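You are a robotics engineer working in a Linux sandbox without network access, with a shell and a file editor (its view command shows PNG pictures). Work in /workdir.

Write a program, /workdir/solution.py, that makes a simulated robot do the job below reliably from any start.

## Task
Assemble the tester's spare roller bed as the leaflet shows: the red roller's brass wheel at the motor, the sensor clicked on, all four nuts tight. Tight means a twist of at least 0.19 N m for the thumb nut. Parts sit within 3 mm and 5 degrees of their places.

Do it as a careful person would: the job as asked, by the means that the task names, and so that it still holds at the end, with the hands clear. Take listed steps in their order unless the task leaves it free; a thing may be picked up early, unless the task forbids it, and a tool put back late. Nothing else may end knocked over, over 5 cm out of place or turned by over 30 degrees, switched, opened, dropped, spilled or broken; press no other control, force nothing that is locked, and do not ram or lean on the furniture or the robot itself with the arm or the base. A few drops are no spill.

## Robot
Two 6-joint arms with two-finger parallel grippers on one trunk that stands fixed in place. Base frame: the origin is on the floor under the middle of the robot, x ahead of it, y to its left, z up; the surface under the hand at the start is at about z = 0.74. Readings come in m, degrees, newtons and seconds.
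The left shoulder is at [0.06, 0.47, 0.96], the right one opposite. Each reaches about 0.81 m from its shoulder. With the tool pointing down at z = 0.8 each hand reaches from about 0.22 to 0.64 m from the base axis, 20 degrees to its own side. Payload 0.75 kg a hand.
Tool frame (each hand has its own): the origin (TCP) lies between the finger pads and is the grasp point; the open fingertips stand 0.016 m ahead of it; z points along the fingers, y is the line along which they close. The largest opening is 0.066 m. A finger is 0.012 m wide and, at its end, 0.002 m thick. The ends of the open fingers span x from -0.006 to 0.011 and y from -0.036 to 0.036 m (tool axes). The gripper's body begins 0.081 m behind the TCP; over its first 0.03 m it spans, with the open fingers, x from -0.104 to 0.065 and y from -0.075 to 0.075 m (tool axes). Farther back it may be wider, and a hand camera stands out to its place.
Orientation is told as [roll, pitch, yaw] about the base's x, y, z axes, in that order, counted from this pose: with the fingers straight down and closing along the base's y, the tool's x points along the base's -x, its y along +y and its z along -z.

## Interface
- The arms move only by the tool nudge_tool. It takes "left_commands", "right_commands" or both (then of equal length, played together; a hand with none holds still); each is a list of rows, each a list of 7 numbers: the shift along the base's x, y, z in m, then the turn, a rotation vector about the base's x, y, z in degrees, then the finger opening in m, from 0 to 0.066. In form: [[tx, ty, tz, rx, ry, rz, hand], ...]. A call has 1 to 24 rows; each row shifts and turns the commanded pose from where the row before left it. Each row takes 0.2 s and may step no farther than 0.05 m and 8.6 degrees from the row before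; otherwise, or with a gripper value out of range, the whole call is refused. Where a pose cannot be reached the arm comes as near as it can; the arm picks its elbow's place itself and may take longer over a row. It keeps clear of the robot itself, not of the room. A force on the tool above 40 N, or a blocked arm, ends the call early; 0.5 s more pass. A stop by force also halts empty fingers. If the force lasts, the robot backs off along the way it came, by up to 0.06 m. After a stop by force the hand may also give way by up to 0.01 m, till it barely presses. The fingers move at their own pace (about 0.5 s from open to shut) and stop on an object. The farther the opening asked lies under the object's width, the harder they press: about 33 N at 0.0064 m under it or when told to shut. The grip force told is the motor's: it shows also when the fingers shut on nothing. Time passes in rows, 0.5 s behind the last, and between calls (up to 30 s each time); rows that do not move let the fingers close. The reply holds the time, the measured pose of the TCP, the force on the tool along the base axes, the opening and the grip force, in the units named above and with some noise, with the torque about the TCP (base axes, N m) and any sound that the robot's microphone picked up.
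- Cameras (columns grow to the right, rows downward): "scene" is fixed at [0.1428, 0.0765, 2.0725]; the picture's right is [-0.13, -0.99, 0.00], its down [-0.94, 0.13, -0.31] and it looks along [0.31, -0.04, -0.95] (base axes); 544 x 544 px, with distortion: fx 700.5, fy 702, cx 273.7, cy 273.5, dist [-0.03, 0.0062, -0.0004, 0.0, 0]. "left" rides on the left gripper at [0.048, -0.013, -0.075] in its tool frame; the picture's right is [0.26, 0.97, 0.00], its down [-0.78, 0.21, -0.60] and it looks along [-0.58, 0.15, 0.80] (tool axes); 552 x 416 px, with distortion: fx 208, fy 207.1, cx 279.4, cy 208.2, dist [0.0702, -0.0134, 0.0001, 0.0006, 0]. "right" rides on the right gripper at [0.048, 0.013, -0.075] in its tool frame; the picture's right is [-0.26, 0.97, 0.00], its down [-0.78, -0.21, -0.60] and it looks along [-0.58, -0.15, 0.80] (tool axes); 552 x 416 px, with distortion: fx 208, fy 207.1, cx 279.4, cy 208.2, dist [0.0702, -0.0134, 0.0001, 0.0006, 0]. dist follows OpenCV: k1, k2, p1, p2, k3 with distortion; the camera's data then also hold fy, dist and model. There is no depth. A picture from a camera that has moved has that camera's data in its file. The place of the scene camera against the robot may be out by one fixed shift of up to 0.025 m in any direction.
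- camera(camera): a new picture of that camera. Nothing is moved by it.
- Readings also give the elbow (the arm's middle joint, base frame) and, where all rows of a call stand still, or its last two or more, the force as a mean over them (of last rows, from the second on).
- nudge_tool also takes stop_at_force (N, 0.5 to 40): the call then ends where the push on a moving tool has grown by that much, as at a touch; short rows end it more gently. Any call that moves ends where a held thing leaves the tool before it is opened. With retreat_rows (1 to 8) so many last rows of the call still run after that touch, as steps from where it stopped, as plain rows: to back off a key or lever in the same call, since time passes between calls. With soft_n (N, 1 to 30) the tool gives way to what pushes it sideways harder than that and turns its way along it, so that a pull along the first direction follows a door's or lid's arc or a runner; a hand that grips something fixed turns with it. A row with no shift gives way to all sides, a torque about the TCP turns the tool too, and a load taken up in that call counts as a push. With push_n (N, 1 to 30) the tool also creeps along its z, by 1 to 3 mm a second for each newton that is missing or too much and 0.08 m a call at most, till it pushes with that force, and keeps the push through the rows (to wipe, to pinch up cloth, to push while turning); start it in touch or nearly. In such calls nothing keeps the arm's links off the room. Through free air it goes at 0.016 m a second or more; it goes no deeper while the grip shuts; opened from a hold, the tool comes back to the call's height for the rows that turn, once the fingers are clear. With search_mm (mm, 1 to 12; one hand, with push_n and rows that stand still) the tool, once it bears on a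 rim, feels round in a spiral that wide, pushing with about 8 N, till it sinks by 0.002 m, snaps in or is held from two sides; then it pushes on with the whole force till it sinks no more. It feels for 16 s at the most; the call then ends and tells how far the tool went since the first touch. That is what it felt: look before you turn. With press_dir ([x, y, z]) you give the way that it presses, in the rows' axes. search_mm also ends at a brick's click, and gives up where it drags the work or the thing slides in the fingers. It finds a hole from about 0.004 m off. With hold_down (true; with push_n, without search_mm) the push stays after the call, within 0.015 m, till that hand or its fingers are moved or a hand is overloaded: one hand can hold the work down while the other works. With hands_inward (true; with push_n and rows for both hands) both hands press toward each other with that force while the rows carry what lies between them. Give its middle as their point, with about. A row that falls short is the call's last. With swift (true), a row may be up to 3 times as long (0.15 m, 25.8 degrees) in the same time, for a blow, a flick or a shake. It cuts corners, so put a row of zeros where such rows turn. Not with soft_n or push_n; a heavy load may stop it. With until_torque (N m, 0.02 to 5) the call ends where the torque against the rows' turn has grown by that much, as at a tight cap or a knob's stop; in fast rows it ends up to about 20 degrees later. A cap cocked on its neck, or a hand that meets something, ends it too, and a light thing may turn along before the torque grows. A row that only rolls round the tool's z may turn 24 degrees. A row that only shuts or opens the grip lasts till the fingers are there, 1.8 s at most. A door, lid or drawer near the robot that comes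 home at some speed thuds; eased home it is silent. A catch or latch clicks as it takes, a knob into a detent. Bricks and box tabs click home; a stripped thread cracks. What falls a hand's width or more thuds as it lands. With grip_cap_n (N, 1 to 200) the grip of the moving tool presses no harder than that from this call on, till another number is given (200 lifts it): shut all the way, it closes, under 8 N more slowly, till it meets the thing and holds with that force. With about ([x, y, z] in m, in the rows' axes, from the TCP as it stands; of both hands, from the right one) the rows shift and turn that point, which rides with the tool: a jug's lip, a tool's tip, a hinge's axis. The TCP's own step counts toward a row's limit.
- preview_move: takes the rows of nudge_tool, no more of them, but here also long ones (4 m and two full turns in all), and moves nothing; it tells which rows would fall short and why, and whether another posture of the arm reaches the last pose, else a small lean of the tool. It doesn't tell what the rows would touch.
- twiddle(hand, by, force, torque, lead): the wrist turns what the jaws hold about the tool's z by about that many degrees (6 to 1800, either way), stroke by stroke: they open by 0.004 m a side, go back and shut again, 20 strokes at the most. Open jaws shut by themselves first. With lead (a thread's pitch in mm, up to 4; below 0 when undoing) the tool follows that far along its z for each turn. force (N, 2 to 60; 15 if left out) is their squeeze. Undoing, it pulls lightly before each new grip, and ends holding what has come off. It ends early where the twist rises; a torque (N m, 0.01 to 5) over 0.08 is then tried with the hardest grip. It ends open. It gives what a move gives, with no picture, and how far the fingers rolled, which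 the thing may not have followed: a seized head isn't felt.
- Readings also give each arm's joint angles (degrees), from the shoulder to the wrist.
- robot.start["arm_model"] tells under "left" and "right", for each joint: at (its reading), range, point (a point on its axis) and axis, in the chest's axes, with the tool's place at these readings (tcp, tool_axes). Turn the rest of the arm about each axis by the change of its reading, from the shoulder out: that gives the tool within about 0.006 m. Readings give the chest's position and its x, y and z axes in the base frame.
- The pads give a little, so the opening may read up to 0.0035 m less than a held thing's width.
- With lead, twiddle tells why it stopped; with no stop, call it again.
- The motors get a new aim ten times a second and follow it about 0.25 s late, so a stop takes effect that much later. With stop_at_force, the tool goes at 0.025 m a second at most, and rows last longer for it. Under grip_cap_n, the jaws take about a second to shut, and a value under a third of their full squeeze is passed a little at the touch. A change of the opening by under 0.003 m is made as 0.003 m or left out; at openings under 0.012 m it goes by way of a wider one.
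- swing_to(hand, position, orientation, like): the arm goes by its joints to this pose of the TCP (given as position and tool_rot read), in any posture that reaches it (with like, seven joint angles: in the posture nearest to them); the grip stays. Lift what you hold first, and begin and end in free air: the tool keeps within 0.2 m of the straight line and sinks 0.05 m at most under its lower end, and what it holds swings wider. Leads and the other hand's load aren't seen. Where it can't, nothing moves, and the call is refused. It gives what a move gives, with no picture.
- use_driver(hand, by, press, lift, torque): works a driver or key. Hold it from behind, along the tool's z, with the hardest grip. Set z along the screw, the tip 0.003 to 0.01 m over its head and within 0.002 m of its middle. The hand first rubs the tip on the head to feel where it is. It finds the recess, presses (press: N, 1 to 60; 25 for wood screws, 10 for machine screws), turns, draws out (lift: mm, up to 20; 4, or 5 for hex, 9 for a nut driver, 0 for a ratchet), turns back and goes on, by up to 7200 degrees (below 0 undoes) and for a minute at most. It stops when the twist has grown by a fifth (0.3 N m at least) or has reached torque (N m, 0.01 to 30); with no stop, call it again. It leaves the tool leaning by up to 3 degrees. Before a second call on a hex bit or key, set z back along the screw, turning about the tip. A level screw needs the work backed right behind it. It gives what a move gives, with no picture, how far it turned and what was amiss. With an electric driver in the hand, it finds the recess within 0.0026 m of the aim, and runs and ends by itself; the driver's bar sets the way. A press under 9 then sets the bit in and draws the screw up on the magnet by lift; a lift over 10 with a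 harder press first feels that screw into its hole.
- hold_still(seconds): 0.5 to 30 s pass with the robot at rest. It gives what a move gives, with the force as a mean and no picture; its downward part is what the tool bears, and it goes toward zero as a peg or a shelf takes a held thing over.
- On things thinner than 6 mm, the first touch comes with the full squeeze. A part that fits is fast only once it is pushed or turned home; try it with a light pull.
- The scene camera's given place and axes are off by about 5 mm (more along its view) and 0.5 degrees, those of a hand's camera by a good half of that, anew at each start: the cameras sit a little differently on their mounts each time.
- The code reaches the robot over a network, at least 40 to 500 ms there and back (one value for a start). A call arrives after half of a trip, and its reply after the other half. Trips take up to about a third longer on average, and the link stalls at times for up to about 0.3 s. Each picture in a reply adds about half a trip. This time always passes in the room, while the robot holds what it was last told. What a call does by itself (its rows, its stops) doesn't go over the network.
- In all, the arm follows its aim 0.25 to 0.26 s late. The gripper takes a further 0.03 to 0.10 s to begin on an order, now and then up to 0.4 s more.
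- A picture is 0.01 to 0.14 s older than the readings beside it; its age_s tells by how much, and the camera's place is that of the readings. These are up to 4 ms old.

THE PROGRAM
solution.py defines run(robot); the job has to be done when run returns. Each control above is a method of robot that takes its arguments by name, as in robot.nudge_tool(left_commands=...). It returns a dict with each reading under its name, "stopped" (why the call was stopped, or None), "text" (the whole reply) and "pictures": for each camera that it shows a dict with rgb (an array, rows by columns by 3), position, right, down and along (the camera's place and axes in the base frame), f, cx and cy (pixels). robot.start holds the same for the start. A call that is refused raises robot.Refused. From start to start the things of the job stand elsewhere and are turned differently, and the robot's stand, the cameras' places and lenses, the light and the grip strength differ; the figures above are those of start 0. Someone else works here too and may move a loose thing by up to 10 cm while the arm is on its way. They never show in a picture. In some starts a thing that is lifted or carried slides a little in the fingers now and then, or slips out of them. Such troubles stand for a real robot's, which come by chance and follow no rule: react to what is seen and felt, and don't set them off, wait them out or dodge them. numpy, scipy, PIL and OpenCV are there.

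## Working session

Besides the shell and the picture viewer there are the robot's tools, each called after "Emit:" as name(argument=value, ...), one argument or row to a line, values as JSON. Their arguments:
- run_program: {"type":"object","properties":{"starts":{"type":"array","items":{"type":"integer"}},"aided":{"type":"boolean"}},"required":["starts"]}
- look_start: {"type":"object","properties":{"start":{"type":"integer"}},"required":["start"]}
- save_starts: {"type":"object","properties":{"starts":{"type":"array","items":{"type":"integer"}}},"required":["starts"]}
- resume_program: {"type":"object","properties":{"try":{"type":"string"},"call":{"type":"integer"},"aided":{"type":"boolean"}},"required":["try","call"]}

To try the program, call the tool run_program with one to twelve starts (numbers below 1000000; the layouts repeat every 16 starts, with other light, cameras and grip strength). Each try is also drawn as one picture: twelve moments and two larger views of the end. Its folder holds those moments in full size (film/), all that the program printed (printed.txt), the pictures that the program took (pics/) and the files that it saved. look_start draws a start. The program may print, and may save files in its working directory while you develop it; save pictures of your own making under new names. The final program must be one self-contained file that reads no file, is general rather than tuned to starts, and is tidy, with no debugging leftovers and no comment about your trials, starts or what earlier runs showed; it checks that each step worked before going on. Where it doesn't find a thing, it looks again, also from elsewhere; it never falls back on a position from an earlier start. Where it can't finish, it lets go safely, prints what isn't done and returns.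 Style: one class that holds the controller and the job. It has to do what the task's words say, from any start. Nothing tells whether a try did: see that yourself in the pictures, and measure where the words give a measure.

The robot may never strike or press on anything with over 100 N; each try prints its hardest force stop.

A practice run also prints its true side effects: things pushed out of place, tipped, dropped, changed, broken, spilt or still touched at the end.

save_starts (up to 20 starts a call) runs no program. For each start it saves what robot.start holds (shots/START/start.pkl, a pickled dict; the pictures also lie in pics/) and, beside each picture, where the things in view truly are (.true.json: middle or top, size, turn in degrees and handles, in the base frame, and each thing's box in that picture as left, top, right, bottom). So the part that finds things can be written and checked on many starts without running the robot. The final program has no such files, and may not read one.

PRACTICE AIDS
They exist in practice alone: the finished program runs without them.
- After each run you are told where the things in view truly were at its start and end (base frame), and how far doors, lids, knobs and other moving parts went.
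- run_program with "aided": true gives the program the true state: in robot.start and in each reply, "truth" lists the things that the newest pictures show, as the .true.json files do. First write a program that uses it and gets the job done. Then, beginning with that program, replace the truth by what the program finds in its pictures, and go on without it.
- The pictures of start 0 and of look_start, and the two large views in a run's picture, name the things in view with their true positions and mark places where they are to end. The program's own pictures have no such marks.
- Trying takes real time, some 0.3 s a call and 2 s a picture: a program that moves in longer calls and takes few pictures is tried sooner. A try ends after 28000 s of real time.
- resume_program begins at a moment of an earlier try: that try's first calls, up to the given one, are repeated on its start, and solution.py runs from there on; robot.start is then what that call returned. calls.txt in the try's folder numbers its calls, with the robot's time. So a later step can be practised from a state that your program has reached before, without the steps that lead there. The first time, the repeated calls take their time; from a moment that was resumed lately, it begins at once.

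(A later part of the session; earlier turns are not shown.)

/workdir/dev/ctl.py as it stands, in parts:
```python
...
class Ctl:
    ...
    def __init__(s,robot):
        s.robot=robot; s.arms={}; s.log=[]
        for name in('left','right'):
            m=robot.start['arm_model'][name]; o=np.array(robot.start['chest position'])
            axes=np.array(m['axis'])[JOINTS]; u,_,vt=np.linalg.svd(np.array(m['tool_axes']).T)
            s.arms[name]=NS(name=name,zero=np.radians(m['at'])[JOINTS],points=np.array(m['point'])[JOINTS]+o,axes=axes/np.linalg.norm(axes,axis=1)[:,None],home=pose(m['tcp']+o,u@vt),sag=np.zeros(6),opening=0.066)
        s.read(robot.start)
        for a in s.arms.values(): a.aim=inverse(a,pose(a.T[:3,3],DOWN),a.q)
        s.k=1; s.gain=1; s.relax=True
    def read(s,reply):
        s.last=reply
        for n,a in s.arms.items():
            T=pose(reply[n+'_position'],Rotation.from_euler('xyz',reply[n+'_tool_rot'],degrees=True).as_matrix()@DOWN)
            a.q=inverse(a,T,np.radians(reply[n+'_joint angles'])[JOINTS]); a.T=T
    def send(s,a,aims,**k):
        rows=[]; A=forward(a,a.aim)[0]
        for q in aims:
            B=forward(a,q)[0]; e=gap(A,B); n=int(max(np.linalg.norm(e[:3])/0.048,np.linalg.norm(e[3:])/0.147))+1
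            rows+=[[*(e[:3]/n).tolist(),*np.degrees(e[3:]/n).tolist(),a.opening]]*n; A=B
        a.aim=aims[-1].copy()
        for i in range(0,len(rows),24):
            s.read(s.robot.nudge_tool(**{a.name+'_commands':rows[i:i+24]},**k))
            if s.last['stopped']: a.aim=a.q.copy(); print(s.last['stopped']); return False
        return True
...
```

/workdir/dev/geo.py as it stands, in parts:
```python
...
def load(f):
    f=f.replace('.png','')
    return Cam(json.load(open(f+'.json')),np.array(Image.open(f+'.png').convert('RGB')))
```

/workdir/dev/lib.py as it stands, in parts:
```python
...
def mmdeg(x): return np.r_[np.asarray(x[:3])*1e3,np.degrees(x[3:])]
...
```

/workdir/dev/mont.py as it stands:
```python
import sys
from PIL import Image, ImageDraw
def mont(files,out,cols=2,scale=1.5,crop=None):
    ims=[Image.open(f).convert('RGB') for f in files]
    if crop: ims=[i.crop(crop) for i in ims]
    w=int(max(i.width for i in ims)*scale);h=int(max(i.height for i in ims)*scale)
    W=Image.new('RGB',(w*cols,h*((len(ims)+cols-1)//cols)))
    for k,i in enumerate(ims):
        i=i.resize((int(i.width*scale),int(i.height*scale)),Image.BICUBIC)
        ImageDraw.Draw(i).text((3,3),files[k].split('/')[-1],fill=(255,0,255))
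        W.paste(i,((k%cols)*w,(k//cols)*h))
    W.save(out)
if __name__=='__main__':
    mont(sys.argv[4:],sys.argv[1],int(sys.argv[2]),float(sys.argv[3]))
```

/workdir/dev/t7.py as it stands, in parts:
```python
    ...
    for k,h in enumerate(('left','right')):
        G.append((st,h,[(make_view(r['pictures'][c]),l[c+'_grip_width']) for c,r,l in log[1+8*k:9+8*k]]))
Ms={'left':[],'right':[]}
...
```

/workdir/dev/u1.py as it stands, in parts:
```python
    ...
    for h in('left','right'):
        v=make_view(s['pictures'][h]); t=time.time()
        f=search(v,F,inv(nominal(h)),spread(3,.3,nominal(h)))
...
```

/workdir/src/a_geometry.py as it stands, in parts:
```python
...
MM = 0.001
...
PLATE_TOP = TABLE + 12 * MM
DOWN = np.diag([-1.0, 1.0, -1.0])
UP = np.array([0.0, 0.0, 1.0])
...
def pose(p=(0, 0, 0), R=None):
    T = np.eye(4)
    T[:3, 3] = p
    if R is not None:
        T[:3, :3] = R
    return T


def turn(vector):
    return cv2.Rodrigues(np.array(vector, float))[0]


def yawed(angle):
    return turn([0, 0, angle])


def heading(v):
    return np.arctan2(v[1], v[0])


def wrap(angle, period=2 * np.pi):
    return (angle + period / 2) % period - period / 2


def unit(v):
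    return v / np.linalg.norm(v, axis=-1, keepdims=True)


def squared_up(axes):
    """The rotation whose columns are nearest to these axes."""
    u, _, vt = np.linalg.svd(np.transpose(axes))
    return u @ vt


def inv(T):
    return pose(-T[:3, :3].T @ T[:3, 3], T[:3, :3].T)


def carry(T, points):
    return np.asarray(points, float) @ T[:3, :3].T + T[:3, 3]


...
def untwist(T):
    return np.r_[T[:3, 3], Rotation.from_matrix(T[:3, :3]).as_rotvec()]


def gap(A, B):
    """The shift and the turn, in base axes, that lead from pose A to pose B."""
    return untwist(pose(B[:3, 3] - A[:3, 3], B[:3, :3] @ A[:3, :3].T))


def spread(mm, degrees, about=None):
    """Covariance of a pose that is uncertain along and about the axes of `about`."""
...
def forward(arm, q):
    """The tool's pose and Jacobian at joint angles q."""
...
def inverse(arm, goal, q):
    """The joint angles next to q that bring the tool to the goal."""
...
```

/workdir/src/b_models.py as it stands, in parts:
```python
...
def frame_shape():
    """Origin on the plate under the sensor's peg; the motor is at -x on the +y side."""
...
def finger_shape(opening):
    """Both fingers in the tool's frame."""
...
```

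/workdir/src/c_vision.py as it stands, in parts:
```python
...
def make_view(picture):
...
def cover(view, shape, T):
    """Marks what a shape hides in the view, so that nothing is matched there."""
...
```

```bash
cd /workdir && cat > src/m_robot.py <<'E'
JOINTS = [0, 1, 3, 4, 5, 6]
JOINT_RANGE = np.radians([[-165, -95, 10, -100, -95, -168], [165, 62, 170, 100, 118, 168]])
FRICTION_LEAD = 0.9 * np.radians([0.2, 0.83, 0.45, 0.13, 0.26, 0.22])
WRIST_BEHIND_TOOL, WRIST_REACH = 0.2, 0.585
WIDE_OPEN = 0.066
TRAVEL_HEIGHT = TABLE + 0.12
SCENE, BED = slice(18, 24), slice(24, 27)


class Setback(Exception):
    """A step did not work out."""


class RollerBedJob:
    def __init__(self, robot):
        self.robot = robot
        self.left, self.right = self.arms = self.new_arm("left", 1), self.new_arm("right", -1)
        self.read(robot.start)
        for arm in self.arms:
            reading = forward(arm.model, arm.q)[0]
            arm.aim = inverse(arm.model, pose(reading[:3, 3], DOWN), arm.q)
            arm.mount = inv(reading) @ make_view(robot.start["pictures"][arm.name]).T
            arm.told_mount = arm.mount
        # Per arm six joint offsets and a shift, the scene camera's error, the frame's x, y, yaw.
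        self.state = np.zeros(27)
        arm_doubt = np.r_[np.radians([1, 1, 1, 2.5, 2.5, 2.5]), [4 * MM] * 3]
        scene_doubt = np.r_[[15 * MM] * 3, np.radians([0.5] * 3)]
        self.doubt = np.diag(np.r_[arm_doubt, arm_doubt, scene_doubt, 1, 1, 1] ** 2)
        self.frame = frame_shape()
        self.fitted = []

    def new_arm(self, name, side):
        told, chest = self.robot.start["arm_model"][name], self.robot.start["chest position"]
        model = Record(zero=np.radians(told["at"])[JOINTS], axes=unit(np.array(told["axis"]))[JOINTS],
                       points=np.add(told["point"], chest)[JOINTS],
                       home=pose(np.add(told["tcp"], chest), squared_up(told["tool_axes"])))
        first = 0 if side > 0 else 9
        return Record(name=name, side=side, model=model, shoulder=model.points[1], sag=np.zeros(6),
                      offsets=slice(first, first + 6), shift=slice(first + 6, first + 9),
                      opening=WIDE_OPEN, held=None)

    # Where the hands truly are

    def read(self, reply):
        self.reply = reply
        for arm in self.arms:
            R = Rotation.from_euler("xyz", reply[arm.name + "_tool_rot"], degrees=True).as_matrix()
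            q = np.radians(reply[arm.name + "_joint angles"])[JOINTS]
            arm.q = inverse(arm.model, pose(reply[arm.name + "_position"], R @ DOWN), q)
            arm.width = reply[arm.name + "_grip_width"]

    def tool(self, arm, q=None, state=None):
        q, state = arm.q if q is None else q, self.state if state is None else state
        return pose(state[arm.shift]) @ forward(arm.model, q + state[arm.offsets])[0]

    def joints_for(self, arm, goal, q=None):
        offsets = self.state[arm.offsets]
        if q is None:
            waist = heading(carry(goal, (0, 0, -WRIST_BEHIND_TOOL)) - arm.shoulder)
            wrist = arm.side * wrap(heading(-goal[:3, 0]) - waist)
            q = np.array([-arm.side * waist, 0.25, 1.35, 0, 1.55, wrist])
        return inverse(arm.model, pose(-self.state[arm.shift]) @ goal, q + offsets) - offsets

    def reaches(self, arm, goal, rises=(0,)):
        """Whether the tool can take this pose, raised by each of these heights."""
        for rise in rises:
            T = pose(UP * rise) @ goal
            wrist = carry(T, (0, 0, -WRIST_BEHIND_TOOL)) - self.state[arm.shift]
            if np.linalg.norm(wrist - arm.shoulder) > WRIST_REACH:
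                return False
        q = self.joints_for(arm, goal)
        return np.all((JOINT_RANGE[0] < q) & (q < JOINT_RANGE[1]))

    def leaning(self, arm, point, yaw=None, rises=(0,)):
        """The most upright pose at a point; by default the camera is on the shoulder's side."""
        outward = heading(point - arm.shoulder)
        upright = yawed(outward if yaw is None else yaw) @ DOWN
        for lean in np.radians(np.arange(0, 60, 2)):
            goal = pose(point, turn(yawed(outward) @ (0, -lean, 0)) @ upright)
            if self.reaches(arm, goal, rises):
                return goal
        raise Setback("a place is out of reach")

    # Moving

    def send(self, aims, **options):
        """Plays joint aims, given by arm name; False if something stopped the hands."""
        arms = [arm for arm in self.arms if arm.name in aims]
        steps = []
        for arm in arms:
            poses = [forward(arm.model, q)[0] for q in (arm.aim, *aims[arm.name])]
            steps.append([gap(A, B) for A, B in zip(poses, poses[1:])])
            arm.aim = aims[arm.name][-1]
        steps = np.array(steps)
        lengths = np.linalg.norm(steps.reshape(len(arms), -1, 2, 3), axis=3) / (0.048, 0.147)
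        pieces = lengths.max((0, 2)).astype(int) + 1
        steps = np.repeat(steps / pieces[:, None], pieces, axis=1)
        steps[..., 3:] = np.degrees(steps[..., 3:])
        for first in range(0, steps.shape[1], 24):
            rows = {arm.name + "_commands": [[*row, arm.opening] for row in own.tolist()]
                    for arm, own in zip(arms, steps[:, first:first + 24])}
            self.read(self.robot.nudge_tool(**rows, **options))
            if self.reply["stopped"]:
                for arm in arms:
                    arm.aim = arm.q
                return False
        return True

    def route(self, arm, goal, q, step, count=1):
        """Joint angles along the straight way from q to the goal."""
        start, end = self.tool(arm, q)[:3, 3], self.joints_for(arm, goal)
        line = goal[:3, 3] - start
        count = max(count, int(max(np.linalg.norm(line) / step, np.abs(end - q).max() / 0.12)) + 1)
        path = []
        for t in np.arange(1, count + 1) / count:
            blend = q + t * (end - q)
            T = pose(start + t * line, self.tool(arm, blend)[:3, :3])
            path.append(self.joints_for(arm, T, blend))
        return path

    def aims_along(self, arm, path):
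        """Aims that lead each joint through its friction and make up for its sag."""
        way = np.clip(np.diff([arm.q, *path], axis=0) * len(path) / np.radians(0.12), -1, 1)
        lead = way * FRICTION_LEAD
        return np.array([arm.q + lead[0], *(path + lead), path[-1] + lead[-1], path[-1]]) + arm.sag

    def move(self, arm, *goals, step=0.03, free=True):
        """Takes the tool through the goals; a move in free air also shows how the arm sags."""
        path = [arm.q]
        for goal in goals:
            path += self.route(arm, goal, path[-1], step)
        if not self.send({arm.name: self.aims_along(arm, path[1:])}):
            raise Setback("the hand met something")
        if free:
            arm.sag = arm.sag + (path[-1] - arm.q) * (0.4 if len(path) < 5 else 0.7)

    def settle(self, arm, goal, within=1.5 * MM, tries=5):
        """Repeats a move until the tool rests close to the goal."""
        for _ in range(tries):
            error = gap(self.tool(arm), goal)
            if np.linalg.norm(error * (1, 1, 0.5, 0.03, 0.03, 0.03)) < within:
                return
            self.move(arm, goal)

    def raised(self, arm, T, height):
        """The pose lifted to at least this height, and drawn in as far as the reach demands."""
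        T = pose(UP * max(0, height - T[2, 3])) @ T
        inward = unit((arm.shoulder - T[:3, 3]) * (1, 1, 0))
        for distance in np.arange(0, 0.1, 0.004):
            if self.reaches(arm, pose(distance * inward) @ T):
                return pose(distance * inward) @ T
        return T

    def travel(self, arm, goal):
        here = self.tool(arm)
        self.move(arm, self.raised(arm, here, TRAVEL_HEIGHT), self.raised(arm, goal, TRAVEL_HEIGHT),
                  goal, step=0.04)

    def park(self, arm):
        self.travel(arm, self.leaning(arm, np.array([0.3, 0.48 * arm.side, 1.0])))

    def grip(self, arm, opening, **options):
        arm.opening = opening
        rows = {arm.name + "_commands": [[0, 0, 0, 0, 0, 0, opening]] * 3}
        self.read(self.robot.nudge_tool(**rows, **options))

    # Seeing

    def look(self, arm=None):
        """A view from a hand's camera, or else from the scene camera."""
        name = arm.name if arm else "scene"
        view = make_view(self.robot.camera(camera=name)["pictures"][name])
        view.arm, view.told = arm, view.T
        if arm:
            view.q = arm.q = inverse(arm.model, view.told @ inv(arm.told_mount), arm.q)
            cover(view, finger_shape(arm.width), inv(arm.mount))
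        view.T = self.eye(view, self.state)
        return view

    def eye(self, view, state):
        if view.arm:
            return self.tool(view.arm, view.q, state) @ view.arm.mount
        return pose(state[SCENE][:3]) @ view.told @ pose(R=turn(state[SCENE][3:]))

    def bed(self, state=None):
        x, y, yaw = (self.state if state is None else state)[BED]
        return pose((x, y, PLATE_TOP), yawed(yaw))

    def find_fingers(self, arm):
        """Learns from the open fingers in its picture how the camera sits on the hand."""
        view = make_view(self.robot.camera(camera=arm.name)["pictures"][arm.name])
        fit = search(view, finger_shape(arm.width), inv(arm.told_mount), spread(3, 0.3))
        if fit.score > 0.65:
            arm.mount = inv(fit.T)
        return fit.score > 0.65

    def foresee(self, view, state):
        """The frame's pose in the view, how it depends on the state, and what the state misses."""
        T = inv(self.eye(view, state)) @ self.bed(state)
        slopes = [untwist(inv(T) @ inv(self.eye(view, x)) @ self.bed(x)) * 1e5
                  for x in state + 1e-5 * np.eye(len(state))]
        return T, np.transpose(slopes), spread(0.7, 0.2, about=inv(T))

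    def sight_frame(self, view):
        """Fits the frame in a view and corrects the state; returns its pose as seen, or None."""
        T, H, noise = self.foresee(view, self.state)
        fit = search(view, self.frame, T, H @ self.doubt @ H.T + noise, self.fitted)
        if fit.score < 0.45 or fit.support < 40:
            return None
        noise = noise + np.linalg.inv(fit.information + np.eye(6))
        state = self.state
        for _ in range(3):
            T, H, _ = self.foresee(view, state)
            gain = self.doubt @ H.T @ np.linalg.inv(H @ self.doubt @ H.T + noise)
            state = self.state + gain @ (untwist(inv(T) @ fit.T) + H @ (state - self.state))
        self.state, self.doubt = state, self.doubt - gain @ H @ self.doubt
        view.T = self.eye(view, state)
        return view.T @ fit.T

    def loosen_frame(self, mm, degrees):
        self.doubt[BED, BED] += np.diag([mm * MM, mm * MM, np.radians(degrees)]) ** 2
E
cat > dev/hook.py <<'E'
exec(open('/workdir/dev/lib.py').read())
LOG=[]
def say(*a):
    print(*a,file=open('log.txt','a'))
class Counted:
    def __init__(s,robot,n=0): s._r=robot; s.n=n; s.start=robot.start; s.Refused=robot.Refused; s.truth={}; s.last=None
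    def __getattr__(s,k):
        f=getattr(s._r,k)
        def g(**kw):
            r=f(**kw); s.n+=1; s.last=r
            if r.get('truth'): s.truth=r['truth']
            if r.get('stopped'): say(s.n,'STOPPED',r['stopped'])
            for l in r.get('text','').splitlines():
                if any(w in l.lower() for w in('sound','click','thud','crack')): say(s.n,'HEARD',l)
            return r
        return g
_search=search
def search(view,shape,guess,doubt,others=(),**k):
    t=time.time(); fit=_search(view,shape,guess,doubt,others,**k)
    n=JOB.robot.n if 'JOB' in globals() else 0
    i=len(LOG); LOG.append(1)
    say(n,'fit%d'%i,getattr(shape,'name',len(shape.points)),'score %.2f sup %.0f'%(fit.score,fit.support),mmdeg(untwist(inv(guess)@fit.T)),'%.1fs'%(time.time()-t))
    os.makedirs('fits',exist_ok=True)
    pickle.dump((Record(**{k:v for k,v in vars(view).items() if k not in('image','arm')}),shape,guess,doubt,list(others),fit),open('fits/%03d.pkl'%i,'wb'))
    return fit
def truth_pose(o):
    T=pose(o['centre'],yawed(np.radians(o['yaw']))); n=o['name']
    if 'frame' in n: T=T@pose((0,-0.0185,0)); T[2,3]=PLATE_TOP
    up={'speed sensor':0.0117,'thumb nut':0.0075,'clamp bar':0.0058}.get(n,0)
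    return T@pose((0,-0.008*(n=='drive roller'),up))
def checkpoint(job,name):
    r=job.robot; d=dict(vars(job)); d.pop('robot'); pickle.dump((d,r.n,r.truth),open('ck_%s.pkl'%name,'wb')); say(r.n,'CHECKPOINT',name)
def restore(cls,robot,path):
    d,n,tr=pickle.load(open(path,'rb')); job=cls.__new__(cls); vars(job).update(d); job.robot=Counted(robot,n); job.robot.truth=tr; return job
E
cat > solution.py <<'E'
exec(open('/workdir/dev/hook.py').read())
def run(robot):
    global JOB
    r=Counted(robot); JOB=j=RollerBedJob(r)
    for a in j.arms:
        say(a.name,'q',np.degrees(a.q),np.degrees(j.joints_for(a,j.tool(a))),a.shoulder)
        j.find_fingers(a)
    for a in j.arms: j.park(a)
    a=j.right
    for yaw in (0,60,120,-40):
        for y in (0.05,-0.05,-0.15):
            T=j.tool(a); A=forward(a.model,a.aim)[0]; G=pose([0.3,y,0.81],yawed(np.radians(yaw))@DOWN); e=gap(A,G)
            rows=[[*e[:3].tolist(),*np.degrees(e[3:]).tolist(),0.066]]+[[-0.02,0,0,0,0,0,0.066]]*8
            say(yaw,y,r.preview_move(right_commands=rows)['text'][:600])
    v=j.look()
    F=[truth_pose(o) for o in r.truth if 'frame' in o['name']][0]
    j.state[BED]=F[0,3],F[1,3],heading(F[:3,0]); j.doubt[BED,BED]=np.diag([0.02,0.02,0.03])**2
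    j.sight_frame(v); say('bed',j.state[BED],F[:2,3],heading(F[:3,0]))
    for a in j.arms:
        for k,(h,sw) in enumerate(((0.16,0),(0.12,0.8),(0.1,-0.8))):
            c=j.bed()[:3,3]; out=heading(c-a.shoulder)
            p=c-yawed(out+sw*0.5)@(0.07,0,0)+UP*h
            j.travel(a,j.leaning(a,p,out+sw)); j.sight_frame(j.look(a))
            say(a.name,np.degrees(j.state[a.offsets]),j.state[a.shift]*1e3,'bed err',(j.state[BED][:2]-F[:2,3])*1e3,np.degrees(wrap(j.state[26]-heading(F[:3,0]))))
        j.park(a)
    checkpoint(j,'cal')
E
```

```text
(no output)
```

Emit:
run_program(
  starts=[0],
  aided=true,
)

```text
start 0: the program ran to its end; ended at 47 s after 31 calls; force stops 0; side effects: none; picture: runs/011_start0/film.png
truly, at the start (base frame, m): roller bed frame middle [0.536, 0.031, 0.77], turned -90.0 degrees; drive roller middle [0.612, 0.284, 0.759], turned -83.0 degrees; idle roller middle [0.593, 0.378, 0.759], turned -83.0 degrees; idle roller middle [0.599, 0.331, 0.759], turned -83.0 degrees; idle roller middle [0.61, 0.235, 0.759], turned -83.0 degrees; clamp bar middle [0.58, -0.235, 0.758], turned -90.0 degrees; clamp bar middle [0.661, -0.219, 0.758], turned 108.0 degrees; speed sensor middle [0.479, -0.35, 0.756], turned -95.0 degrees; thumb nut middle [0.515, -0.133, 0.751], turned 90.0 degrees; thumb nut middle [0.493, -0.185, 0.751], turned 90.0 degrees; thumb nut middle [0.436, -0.257, 0.747], turned -140.0 degrees; thumb nut middle [0.493, -0.289, 0.751], turned 90.0 degrees; clamp tray middle [0.56, -0.235, 0.746], turned -90.0 degrees; roller tray middle [0.602, 0.306, 0.748], turned -83.0 degrees
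truly, at the end (base frame, m): roller bed frame middle [0.536, 0.031, 0.77], turned -90.0 degrees; drive roller middle [0.612, 0.284, 0.759], turned -83.0 degrees; idle roller middle [0.593, 0.378, 0.759], turned -83.0 degrees; idle roller middle [0.599, 0.331, 0.759], turned -83.0 degrees; idle roller middle [0.61, 0.235, 0.759], turned -83.0 degrees; clamp bar middle [0.58, -0.235, 0.758], turned -90.0 degrees; clamp bar middle [0.661, -0.219, 0.758], turned 108.0 degrees; speed sensor middle [0.479, -0.35, 0.756], turned -95.0 degrees; thumb nut middle [0.515, -0.133, 0.751], turned 90.0 degrees; thumb nut middle [0.493, -0.185, 0.751], turned 90.0 degrees; thumb nut middle [0.436, -0.257, 0.747], turned -140.0 degrees; thumb nut middle [0.493, -0.289, 0.751], turned 90.0 degrees; playmat middle [0.536, 0.562, 0.76], its own corners [[0.465, 0.656, 0.745], [0.483, 0.478, 0.746], [0.608, 0.467, 0.778], [0.596, 0.656, 0.745]], 29% lying open; mat tray middle [0.535, 0.565, 0.757], turned -90.0 degrees; roller tray middle [0.602, 0.306, 0.748], turned -83.0 degrees; clamp tray middle [0.56, -0.235, 0.746], turned -90.0 degrees
/workdir/src/a_geometry.py:48: RuntimeWarning: invalid value encountered in divide
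  return v / np.linalg.norm(v, axis=-1, keepdims=True)
```

```bash
cd /workdir && cat runs/011_start0/log.txt | cut -c1-420; cat runs/011_start0/calls.txt | head -40
```

```text
left q [51.13 12.2  76.38  0.06 92.37 50.89] [51.13 12.2  76.38  0.06 92.37 50.89] [0.06 0.47 0.96]
1 fit0 186 score 0.91 sup 113 [-1.37 -1.34  1.05 -0.16 -0.1   0.  ] 0.3s
right q [30.93 18.45 80.15 -0.08 82.44 30.69] [30.93 18.45 80.15 -0.08 82.44 30.69] [ 0.06 -0.47  0.96]
2 fit1 186 score 0.89 sup 110 [ 0.56 -2.56 -2.07  0.24 -0.22 -0.07] 0.3s
0 0.05 right hand would fall short: row 7, 8, 9 (row 7: the arm would meet the robot's body; short by 0.013 m and 0.0 degrees; no clear posture reaches the last pose from here)
0 -0.05 right hand would fall short: row 7, 8, 9 (row 7: the arm would meet the robot's body; short by 0.013 m and 0.0 degrees; no clear posture reaches the last pose from here)
0 -0.15 right hand would fall short: row 7, 8, 9 (row 7: the arm would meet the robot's body; short by 0.011 m and 0.0 degrees; no clear posture reaches the last pose from here)
60 0.05 right hand would fall short: row 5, 6, 7, 8, 9 (row 5: the arm would meet the robot's body; short by 0.007 m and 0.0 degrees; no clear posture reaches the last pose from here)
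60 -0.05 right hand would fall short: row 5, 6, 7, 8, 9 (row 5: the arm would meet the robot's body; short by 0.005 m and 0.0 degrees; no clear posture reaches the last pose from here)
60 -0.15 right hand would fall short: row 5, 6, 7, 8, 9 (row 5: the arm would meet the robot's body; short by 0.006 m and 0.0 degrees; no clear posture reaches the last pose from here)
120 0.05 right hand would fall short: row 5, 6, 7, 8, 9 (row 5: the arm would meet the robot's body; short by 0.006 m and 0.0 degrees; no clear posture reaches the last pose from here)
120 -0.05 right hand would fall short: row 5, 6, 7, 8, 9 (row 5: the arm would meet the robot's body; short by 0.006 m and 0.0 degrees; no clear posture reaches the last pose from here)
120 -0.15 right hand would fall short: row 5, 6, 7, 8, 9 (row 5: the arm would meet the robot's body; short by 0.006 m and 0.0 degrees; no clear posture reaches the last pose from here)
-40 0.05 right hand would fall short: row 6, 7, 8, 9 (row 6: the arm would meet the robot's body; short by 0.021 m and 0.0 degrees; no clear posture reaches the last pose from here)
-40 -0.05 right hand would fall short: row 6, 7, 8, 9 (row 6: the arm would meet the robot's body; short by 0.018 m and 0.0 degrees; no clear posture reaches the last pose from here)
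-40 -0.15 right hand would fall short: row 6, 7, 8, 9 (row 6: the arm would meet the robot's body; short by 0.02 m and 0.0 degrees; no clear posture reaches the last pose from here)
17 fit2 2060 score 0.73 sup 1162 [-8.04 21.57  6.59  0.18 -0.15  0.22] 0.6s
bed [ 0.53  0.04 -1.57] [0.52 0.03] -1.5707963267948966
19 fit3 2060 score 0.67 sup 770 [  1.05 -15.47  -1.97  -2.38  -1.     2.52] 1.2s
left [ 0.21 -0.05 -0.13 -2.27 -0.92 -2.09] [ 0.42 -0.13 -0.04] bed err [6.86 7.8 ] 0.2723192879238016
21 fit4 2060 score 0.71 sup 876 [ 0.8  -0.21  0.76 -0.51 -0.08  0.09] 0.6s
left [ 0.52  0.11 -0.17 -2.55 -1.19 -1.7 ] [0.45 0.12 0.5 ] bed err [6.68 5.62] 0.3724958141113358
23 fit5 2060 score 0.65 sup 837 [-0.77  1.    1.01 -0.14  0.04  0.08] 0.7s
left [ 0.43  0.12 -0.11 -2.56 -1.31 -1.87] [0.34 0.02 0.52] bed err [7.69 6.38] 0.32260681737594293
26 fit6 2060 score 0.59 sup 799 [ 7.89 -6.73 -0.54  1.89 -2.16  3.31] 1.2s
right [-0.83  0.12 -0.14  2.18 -0.33  2.53] [1.92 0.84 0.21] bed err [3.01 2.56] 0.23039528636894582
28 fit7 2060 score 0.60 sup 805 [0.94 0.03 0.37 0.13 0.16 0.09] 0.6s
right [-0.73  0.04 -0.12  2.11 -0.15  2.75] [ 2.18  0.84 -0.5 ] bed err [2.25 2.02] 0.15419930556553546
30 fit8 2060 score 0.65 sup 789 [-0.76 -0.56  0.02 -0.16  0.12  0.09] 0.6s
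right [-0.68  0.04 -0.11  2.01 -0.17  2.87] [ 2.25  0.7  -0.52] bed err [2.15 2.12] 0.12424840120366178
31 CHECKPOINT cal
1 0.1 s camera
2 0.6 s camera
3 4.4 s nudge_tool
4 7.4 s nudge_tool
5 7.5 s preview_move
6 7.6 s preview_move
7 7.6 s preview_move
8 7.7 s preview_move
9 7.8 s preview_move
10 7.8 s preview_move
11 7.9 s preview_move
12 8.0 s preview_move
13 8.0 s preview_move
14 8.1 s preview_move
15 8.2 s preview_move
16 8.3 s preview_move
17 8.3 s camera
18 13.0 s nudge_tool
19 13.1 s camera
20 17.6 s nudge_tool
21 17.6 s camera
22 23.0 s nudge_tool
23 23.1 s camera
24 27.9 s nudge_tool
25 32.1 s nudge_tool
26 32.2 s camera
27 36.7 s nudge_tool
28 36.8 s camera
29 42.1 s nudge_tool
30 42.2 s camera
31 47.2 s nudge_tool
```

```bash
cd /workdir && python3 - <<'E'
p='src/a_geometry.py'; s=open(p).read()
s=s.replace("return v / np.linalg.norm(v, axis=-1, keepdims=True)","return v / (np.linalg.norm(v, axis=-1, keepdims=True) + 1e-15)")
open(p,'w').write(s)
E
cat > solution.py <<'E'
exec(open('/workdir/dev/hook.py').read())
def run(robot):
    global JOB
    r=Counted(robot); JOB=j=RollerBedJob(r)
    for a in j.arms: j.find_fingers(a)
    for a in j.arms: j.park(a)
    v=j.look()
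    F=[truth_pose(o) for o in r.truth if 'frame' in o['name']][0]
    j.state[BED]=F[0,3],F[1,3],heading(F[:3,0]); j.doubt[BED,BED]=np.diag([0.02,0.02,0.03])**2
    j.sight_frame(v); say('bed',j.state[BED],F[:2,3],heading(F[:3,0]))
    for a in j.arms:
        for k,(h,sw) in enumerate(((0.16,0),(0.12,0.8),(0.1,-0.8))):
            c=j.bed()[:3,3]; out=heading(c-a.shoulder)
            p=c-yawed(out+sw*0.5)@(0.07,0,0)+UP*h
            j.travel(a,j.leaning(a,p,out+sw)); j.sight_frame(j.look(a))
        say(a.name,np.degrees(j.state[a.offsets]),j.state[a.shift]*1e3,'bed err',(j.state[BED][:2]-F[:2,3])*1e3,np.degrees(wrap(j.state[26]-heading(F[:3,0]))))
        j.park(a)
    checkpoint(j,'cal')
    studs=np.array([(x,y,RAIL_TOP+6) for x in(-STUD_X,STUD_X) for y in(-RAIL_Y,RAIL_Y)])*MM
    near=sorted(sorted(studs,key=lambda s:carry(j.bed(),s)[0])[:2],key=lambda s:-carry(j.bed(),s)[1])
    for a,s in zip(j.arms,near):
        for lean in np.radians(np.arange(16,45,2)):
            R=turn((-a.side*lean,0,0))@yawed(a.side*np.pi/2)@DOWN
            G=pose(carry(j.bed(),s),R)@pose((-0.004,0,-0.015))
            if j.reaches(a,G,(0,0.04)): break
        say(a.name,'lean',np.degrees(lean))
        a.opening=0.03
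        j.travel(a,pose(UP*0.04)@G); B=j.sight_frame(j.look(a))
        G=pose(carry(B,s),R)@pose((-0.004,0,-0.015))
        j.move(a,G,step=0.015); j.settle(a,G); j.look(a); say(mmdeg(gap(G,j.tool(a))))
    for a in j.arms: j.grip(a,0); say(a.name,'width',a.width); j.look(a)
    checkpoint(j,'held')
    B0=j.bed(); held=[inv(B0)@j.tool(a) for a in j.arms]
    goal=np.array([0.335,0.0,np.round(j.state[26]/(np.pi/2))*np.pi/2]); x0=j.state[BED].copy()
    n=5
    for k in range(1,n+1):
        x=x0+(goal-x0)*k/n; aims={}
        xs=[x0+(goal-x0)*(k-1+t)/n for t in np.arange(1,6)/5]
        for a,h in zip(j.arms,held):
            aims[a.name]=np.array([j.joints_for(a,pose((*x[:2],PLATE_TOP),yawed(x[2]))@h) for x in xs])+a.sag
        ok=j.send(aims)
        for a,h in zip(j.arms,held):
            say(k,a.name,mmdeg(gap(pose((*x[:2],PLATE_TOP),yawed(x[2]))@h,j.tool(a))),j.reply[a.name+'_force'],a.width)
        if not ok: say(j.reply['text']); break
    j.look()
    j.send({a.name:np.array([a.q+a.sag]) for a in j.arms})
    for a in j.arms: j.grip(a,0.03); say(a.name,mmdeg(gap(pose((*x[:2],PLATE_TOP),yawed(x[2]))@h,j.tool(a))))
    for a in j.arms: j.park(a)
    j.look()
E
```

```text
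(no output)
```

Emit:
run_program(
  starts=[0,4],
  aided=true,
)

```text
start 0: the program ran to its end; ended at 90 s after 46 calls; force stops 0; side effects: none; picture: runs/012_start0/film.png
truly, at the start (base frame, m): roller bed frame middle [0.536, 0.031, 0.77], turned -90.0 degrees; drive roller middle [0.612, 0.284, 0.759], turned -83.0 degrees; idle roller middle [0.593, 0.378, 0.759], turned -83.0 degrees; idle roller middle [0.599, 0.331, 0.759], turned -83.0 degrees; idle roller middle [0.61, 0.235, 0.759], turned -83.0 degrees; clamp bar middle [0.58, -0.235, 0.758], turned -90.0 degrees; clamp bar middle [0.661, -0.219, 0.758], turned 108.0 degrees; speed sensor middle [0.479, -0.35, 0.756], turned -95.0 degrees; thumb nut middle [0.515, -0.133, 0.751], turned 90.0 degrees; thumb nut middle [0.493, -0.185, 0.751], turned 90.0 degrees; thumb nut middle [0.436, -0.257, 0.747], turned -140.0 degrees; thumb nut middle [0.493, -0.289, 0.751], turned 90.0 degrees; clamp tray middle [0.56, -0.235, 0.746], turned -90.0 degrees; roller tray middle [0.602, 0.306, 0.748], turned -83.0 degrees
truly, at the end (base frame, m): roller bed frame middle [0.517, 0.028, 0.77], turned -90.0 degrees; drive roller middle [0.612, 0.284, 0.759], turned -83.0 degrees; idle roller middle [0.593, 0.378, 0.759], turned -83.0 degrees; idle roller middle [0.599, 0.331, 0.759], turned -83.0 degrees; idle roller middle [0.61, 0.235, 0.759], turned -83.0 degrees; clamp bar middle [0.58, -0.235, 0.758], turned -90.0 degrees; clamp bar middle [0.661, -0.219, 0.758], turned 108.0 degrees; speed sensor middle [0.479, -0.35, 0.756], turned -95.0 degrees; thumb nut middle [0.515, -0.133, 0.751], turned 90.0 degrees; thumb nut middle [0.493, -0.185, 0.751], turned 90.0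 degrees; thumb nut middle [0.436, -0.257, 0.747], turned -140.0 degrees; thumb nut middle [0.493, -0.289, 0.751], turned 90.0 degrees; playmat middle [0.536, 0.562, 0.76], its own corners [[0.465, 0.656, 0.745], [0.483, 0.478, 0.746], [0.608, 0.467, 0.778], [0.596, 0.656, 0.745]], 29% lying open; mat tray middle [0.535, 0.565, 0.757], turned -90.0 degrees; roller tray middle [0.602, 0.306, 0.748], turned -83.0 degrees; clamp tray middle [0.56, -0.235, 0.746], turned -90.0 degrees

start 4: the program ran to its end; ended at 111 s after 48 calls; force stops 0; side effects: none; picture: runs/012_start4/film.png
truly, at the start (base frame, m): roller bed frame middle [0.573, 0.027, 0.77], turned 5.0 degrees; drive roller middle [0.568, 0.295, 0.759], turned -87.0 degrees; idle roller middle [0.556, 0.39, 0.759], turned -87.0 degrees; idle roller middle [0.558, 0.342, 0.759], turned -87.0 degrees; idle roller middle [0.562, 0.247, 0.759], turned -87.0 degrees; clamp bar middle [0.522, -0.264, 0.758], turned -89.0 degrees; clamp bar middle [0.625, -0.26, 0.756], turned -112.0 degrees; speed sensor middle [0.348, -0.315, 0.752], turned -136.0 degrees; thumb nut middle [0.465, -0.133, 0.751], turned 90.0 degrees; thumb nut middle [0.443, -0.185, 0.751], turned 90.0 degrees; thumb nut middle [0.451, -0.226, 0.751], turned 167.0 degrees; thumb nut middle [0.353, -0.232, 0.747], turned -62.0 degrees; clamp tray middle [0.51, -0.235, 0.746], turned -90.0 degrees; roller tray middle [0.559, 0.317, 0.748], turned -87.0 degrees
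truly, at the end (base frame, m): roller bed frame middle [0.487, 0.019, 0.77], turned -2.0 degrees; drive roller middle [0.568, 0.295, 0.759], turned -87.0 degrees; idle roller middle [0.556, 0.39, 0.759], turned -87.0 degrees; idle roller middle [0.558, 0.342, 0.759], turned -87.0 degrees; idle roller middle [0.562, 0.247, 0.759], turned -87.0 degrees; clamp bar middle [0.522, -0.264, 0.758], turned -89.0 degrees; clamp bar middle [0.625, -0.26, 0.756], turned -112.0 degrees; speed sensor middle [0.348, -0.315, 0.752], turned -136.0 degrees; thumb nut middle [0.465, -0.133, 0.751], turned 90.0 degrees; thumb nut middle [0.443, -0.185, 0.751], turned 90.0 degrees; thumb nut middle [0.451, -0.226, 0.751], turned 167.0 degrees; thumb nut middle [0.353, -0.232, 0.747], turned -62.0 degrees; playmat middle [0.486, 0.562, 0.76], its own corners [[0.415, 0.656, 0.745], [0.433, 0.478, 0.746], [0.558, 0.467, 0.778], [0.546, 0.656, 0.745]], 29% lying open; mat tray middle [0.485, 0.565, 0.757], turned -90.0 degrees; roller tray middle [0.559, 0.317, 0.748], turned -87.0 degrees; clamp tray middle [0.51, -0.235, 0.746], turned -90.0 degrees
```

```bash
cd /workdir && tail -n 27 runs/012_start0/log.txt | cut -c1-420; tail -n 27 runs/012_start4/log.txt | cut -c1-420; ls runs/012_start0/pics/*.png; python3 dev/mont.py pics/a.png 3 1.2 $(ls runs/012_start0/pics/*.png | tail -8 | tail -6) $(ls runs/012_start4/pics/*.png | tail -6)
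```

```text
38 STOPPED stopped in row 1 (right hand): the held thing left the tool; the commanded pose is now the measured one
2 left [54.14 10.85  0.42 -0.86 -1.04  2.5 ] [3.2, -4.2, -0.6] 0.0075
2 right [39.09  7.95 -1.4   0.24 -0.42 -0.05] [5.2, 6.2, 0.2] 0.0
time: 74.9
left_position: [0.4403, 0.1381, 0.8012]
left_tool_rot: [1.7, 17.7, 96.0]
left_force: [3.2, -4.2, -0.6]
left_ft_torque: [0.13, 0.44, -0.12]
left_grip_width: 0.0075
left_grasp_force: 32.7
left_joint angles: [35.5, 35.9, 0.0, 90.2, 20.5, 45.0, 117.8]
left_elbow: [0.2419, 0.3399, 1.1681]
right_position: [0.421, -0.0803, 0.7952]
right_tool_rot: [2.0, 14.5, -85.4]
right_force: [5.2, 6.2, 0.2]
right_ft_torque: [-0.21, 0.18, 0.1]
right_grip_width: 0.0
right_grasp_force: 26.1
right_joint angles: [43.5, 40.5, 0.0, 81.9, 13.5, 47.6, 120.8]
right_elbow: [0.2341, -0.3051, 1.1489]
left joints allow a turn about the tool's z of: [290.0, -50.0]
right joints allow a turn about the tool's z of: [50.0, -290.0]
chest position: [0.0003, -0.0002, 0.96]
chest axes: [[1.0, 0.0, -0.0002], [0.0, 1.0, 0.0001], [0.0002, -0.0001, 1.0]]
stopped in row 1 (right hand): the held thing left the tool; the commanded pose is now the measured one
left [  56.41  221.82    2.87    2.95   -2.8  -177.32]
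right [28.32  7.9  -4.09  0.19  0.14  0.58]
39 STOPPED stopped in row 4 (left hand): the held thing left the tool; the commanded pose is now the measured one
3 left [11.36  0.95 -1.77  0.59  0.05  0.  ] [-3.3, 2.8, 0.6] 0.0
3 right [12.28 -0.93 -1.93 -0.48 -0.05  0.29] [-1.8, -2.7, -0.3] 0.0
time: 91.6
left_position: [0.344, 0.0749, 0.7988]
left_tool_rot: [2.6, 15.9, 90.6]
left_force: [-3.3, 2.8, 0.6]
left_ft_torque: [-0.23, -0.12, 0.11]
left_grip_width: 0.0
left_grasp_force: 25.7
left_joint angles: [49.3, 33.3, 0.0, 95.4, 18.4, 42.1, 126.8]
left_elbow: [0.1999, 0.3071, 1.1782]
right_position: [0.3463, -0.068, 0.7995]
right_tool_rot: [-2.0, 16.6, -95.5]
right_force: [-1.8, -2.7, -0.3]
right_ft_torque: [0.17, -0.18, -0.09]
right_grip_width: 0.0
right_grasp_force: 26.4
right_joint angles: [50.1, 33.3, 0.0, 95.3, 17.3, 39.9, 133.0]
right_elbow: [0.198, -0.305, 1.178]
left joints allow a turn about the tool's z of: [300.0, -40.0]
right joints allow a turn about the tool's z of: [40.0, -300.0]
chest position: [0.0002, -0.0001, 0.96]
chest axes: [[1.0, 0.0, 0.0], [0.0, 1.0, 0.0], [0.0, 0.0, 1.0]]
stopped in row 4 (left hand): the held thing left the tool; the commanded pose is now the measured one
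left [  12.42  134.84   -0.21    1.08   -0.83 -179.55]
right [14.1   0.31 -1.28  0.6  -0.3   0.07]
runs/012_start0/pics/000_left.png
runs/012_start0/pics/000_right.png
runs/012_start0/pics/000_scene.png
runs/012_start0/pics/001_left.png
runs/012_start0/pics/002_right.png
runs/012_start0/pics/006_scene.png
runs/012_start0/pics/008_left.png
runs/012_start0/pics/011_left.png
runs/012_start0/pics/014_left.png
runs/012_start0/pics/018_right.png
runs/012_start0/pics/020_right.png
runs/012_start0/pics/023_right.png
runs/012_start0/pics/028_left.png
runs/012_start0/pics/033_left.png
runs/012_start0/pics/036_right.png
runs/012_start0/pics/042_right.png
runs/012_start0/pics/044_left.png
runs/012_start0/pics/046_right.png
runs/012_start0/pics/050_scene.png
runs/012_start0/pics/059_scene.png
```

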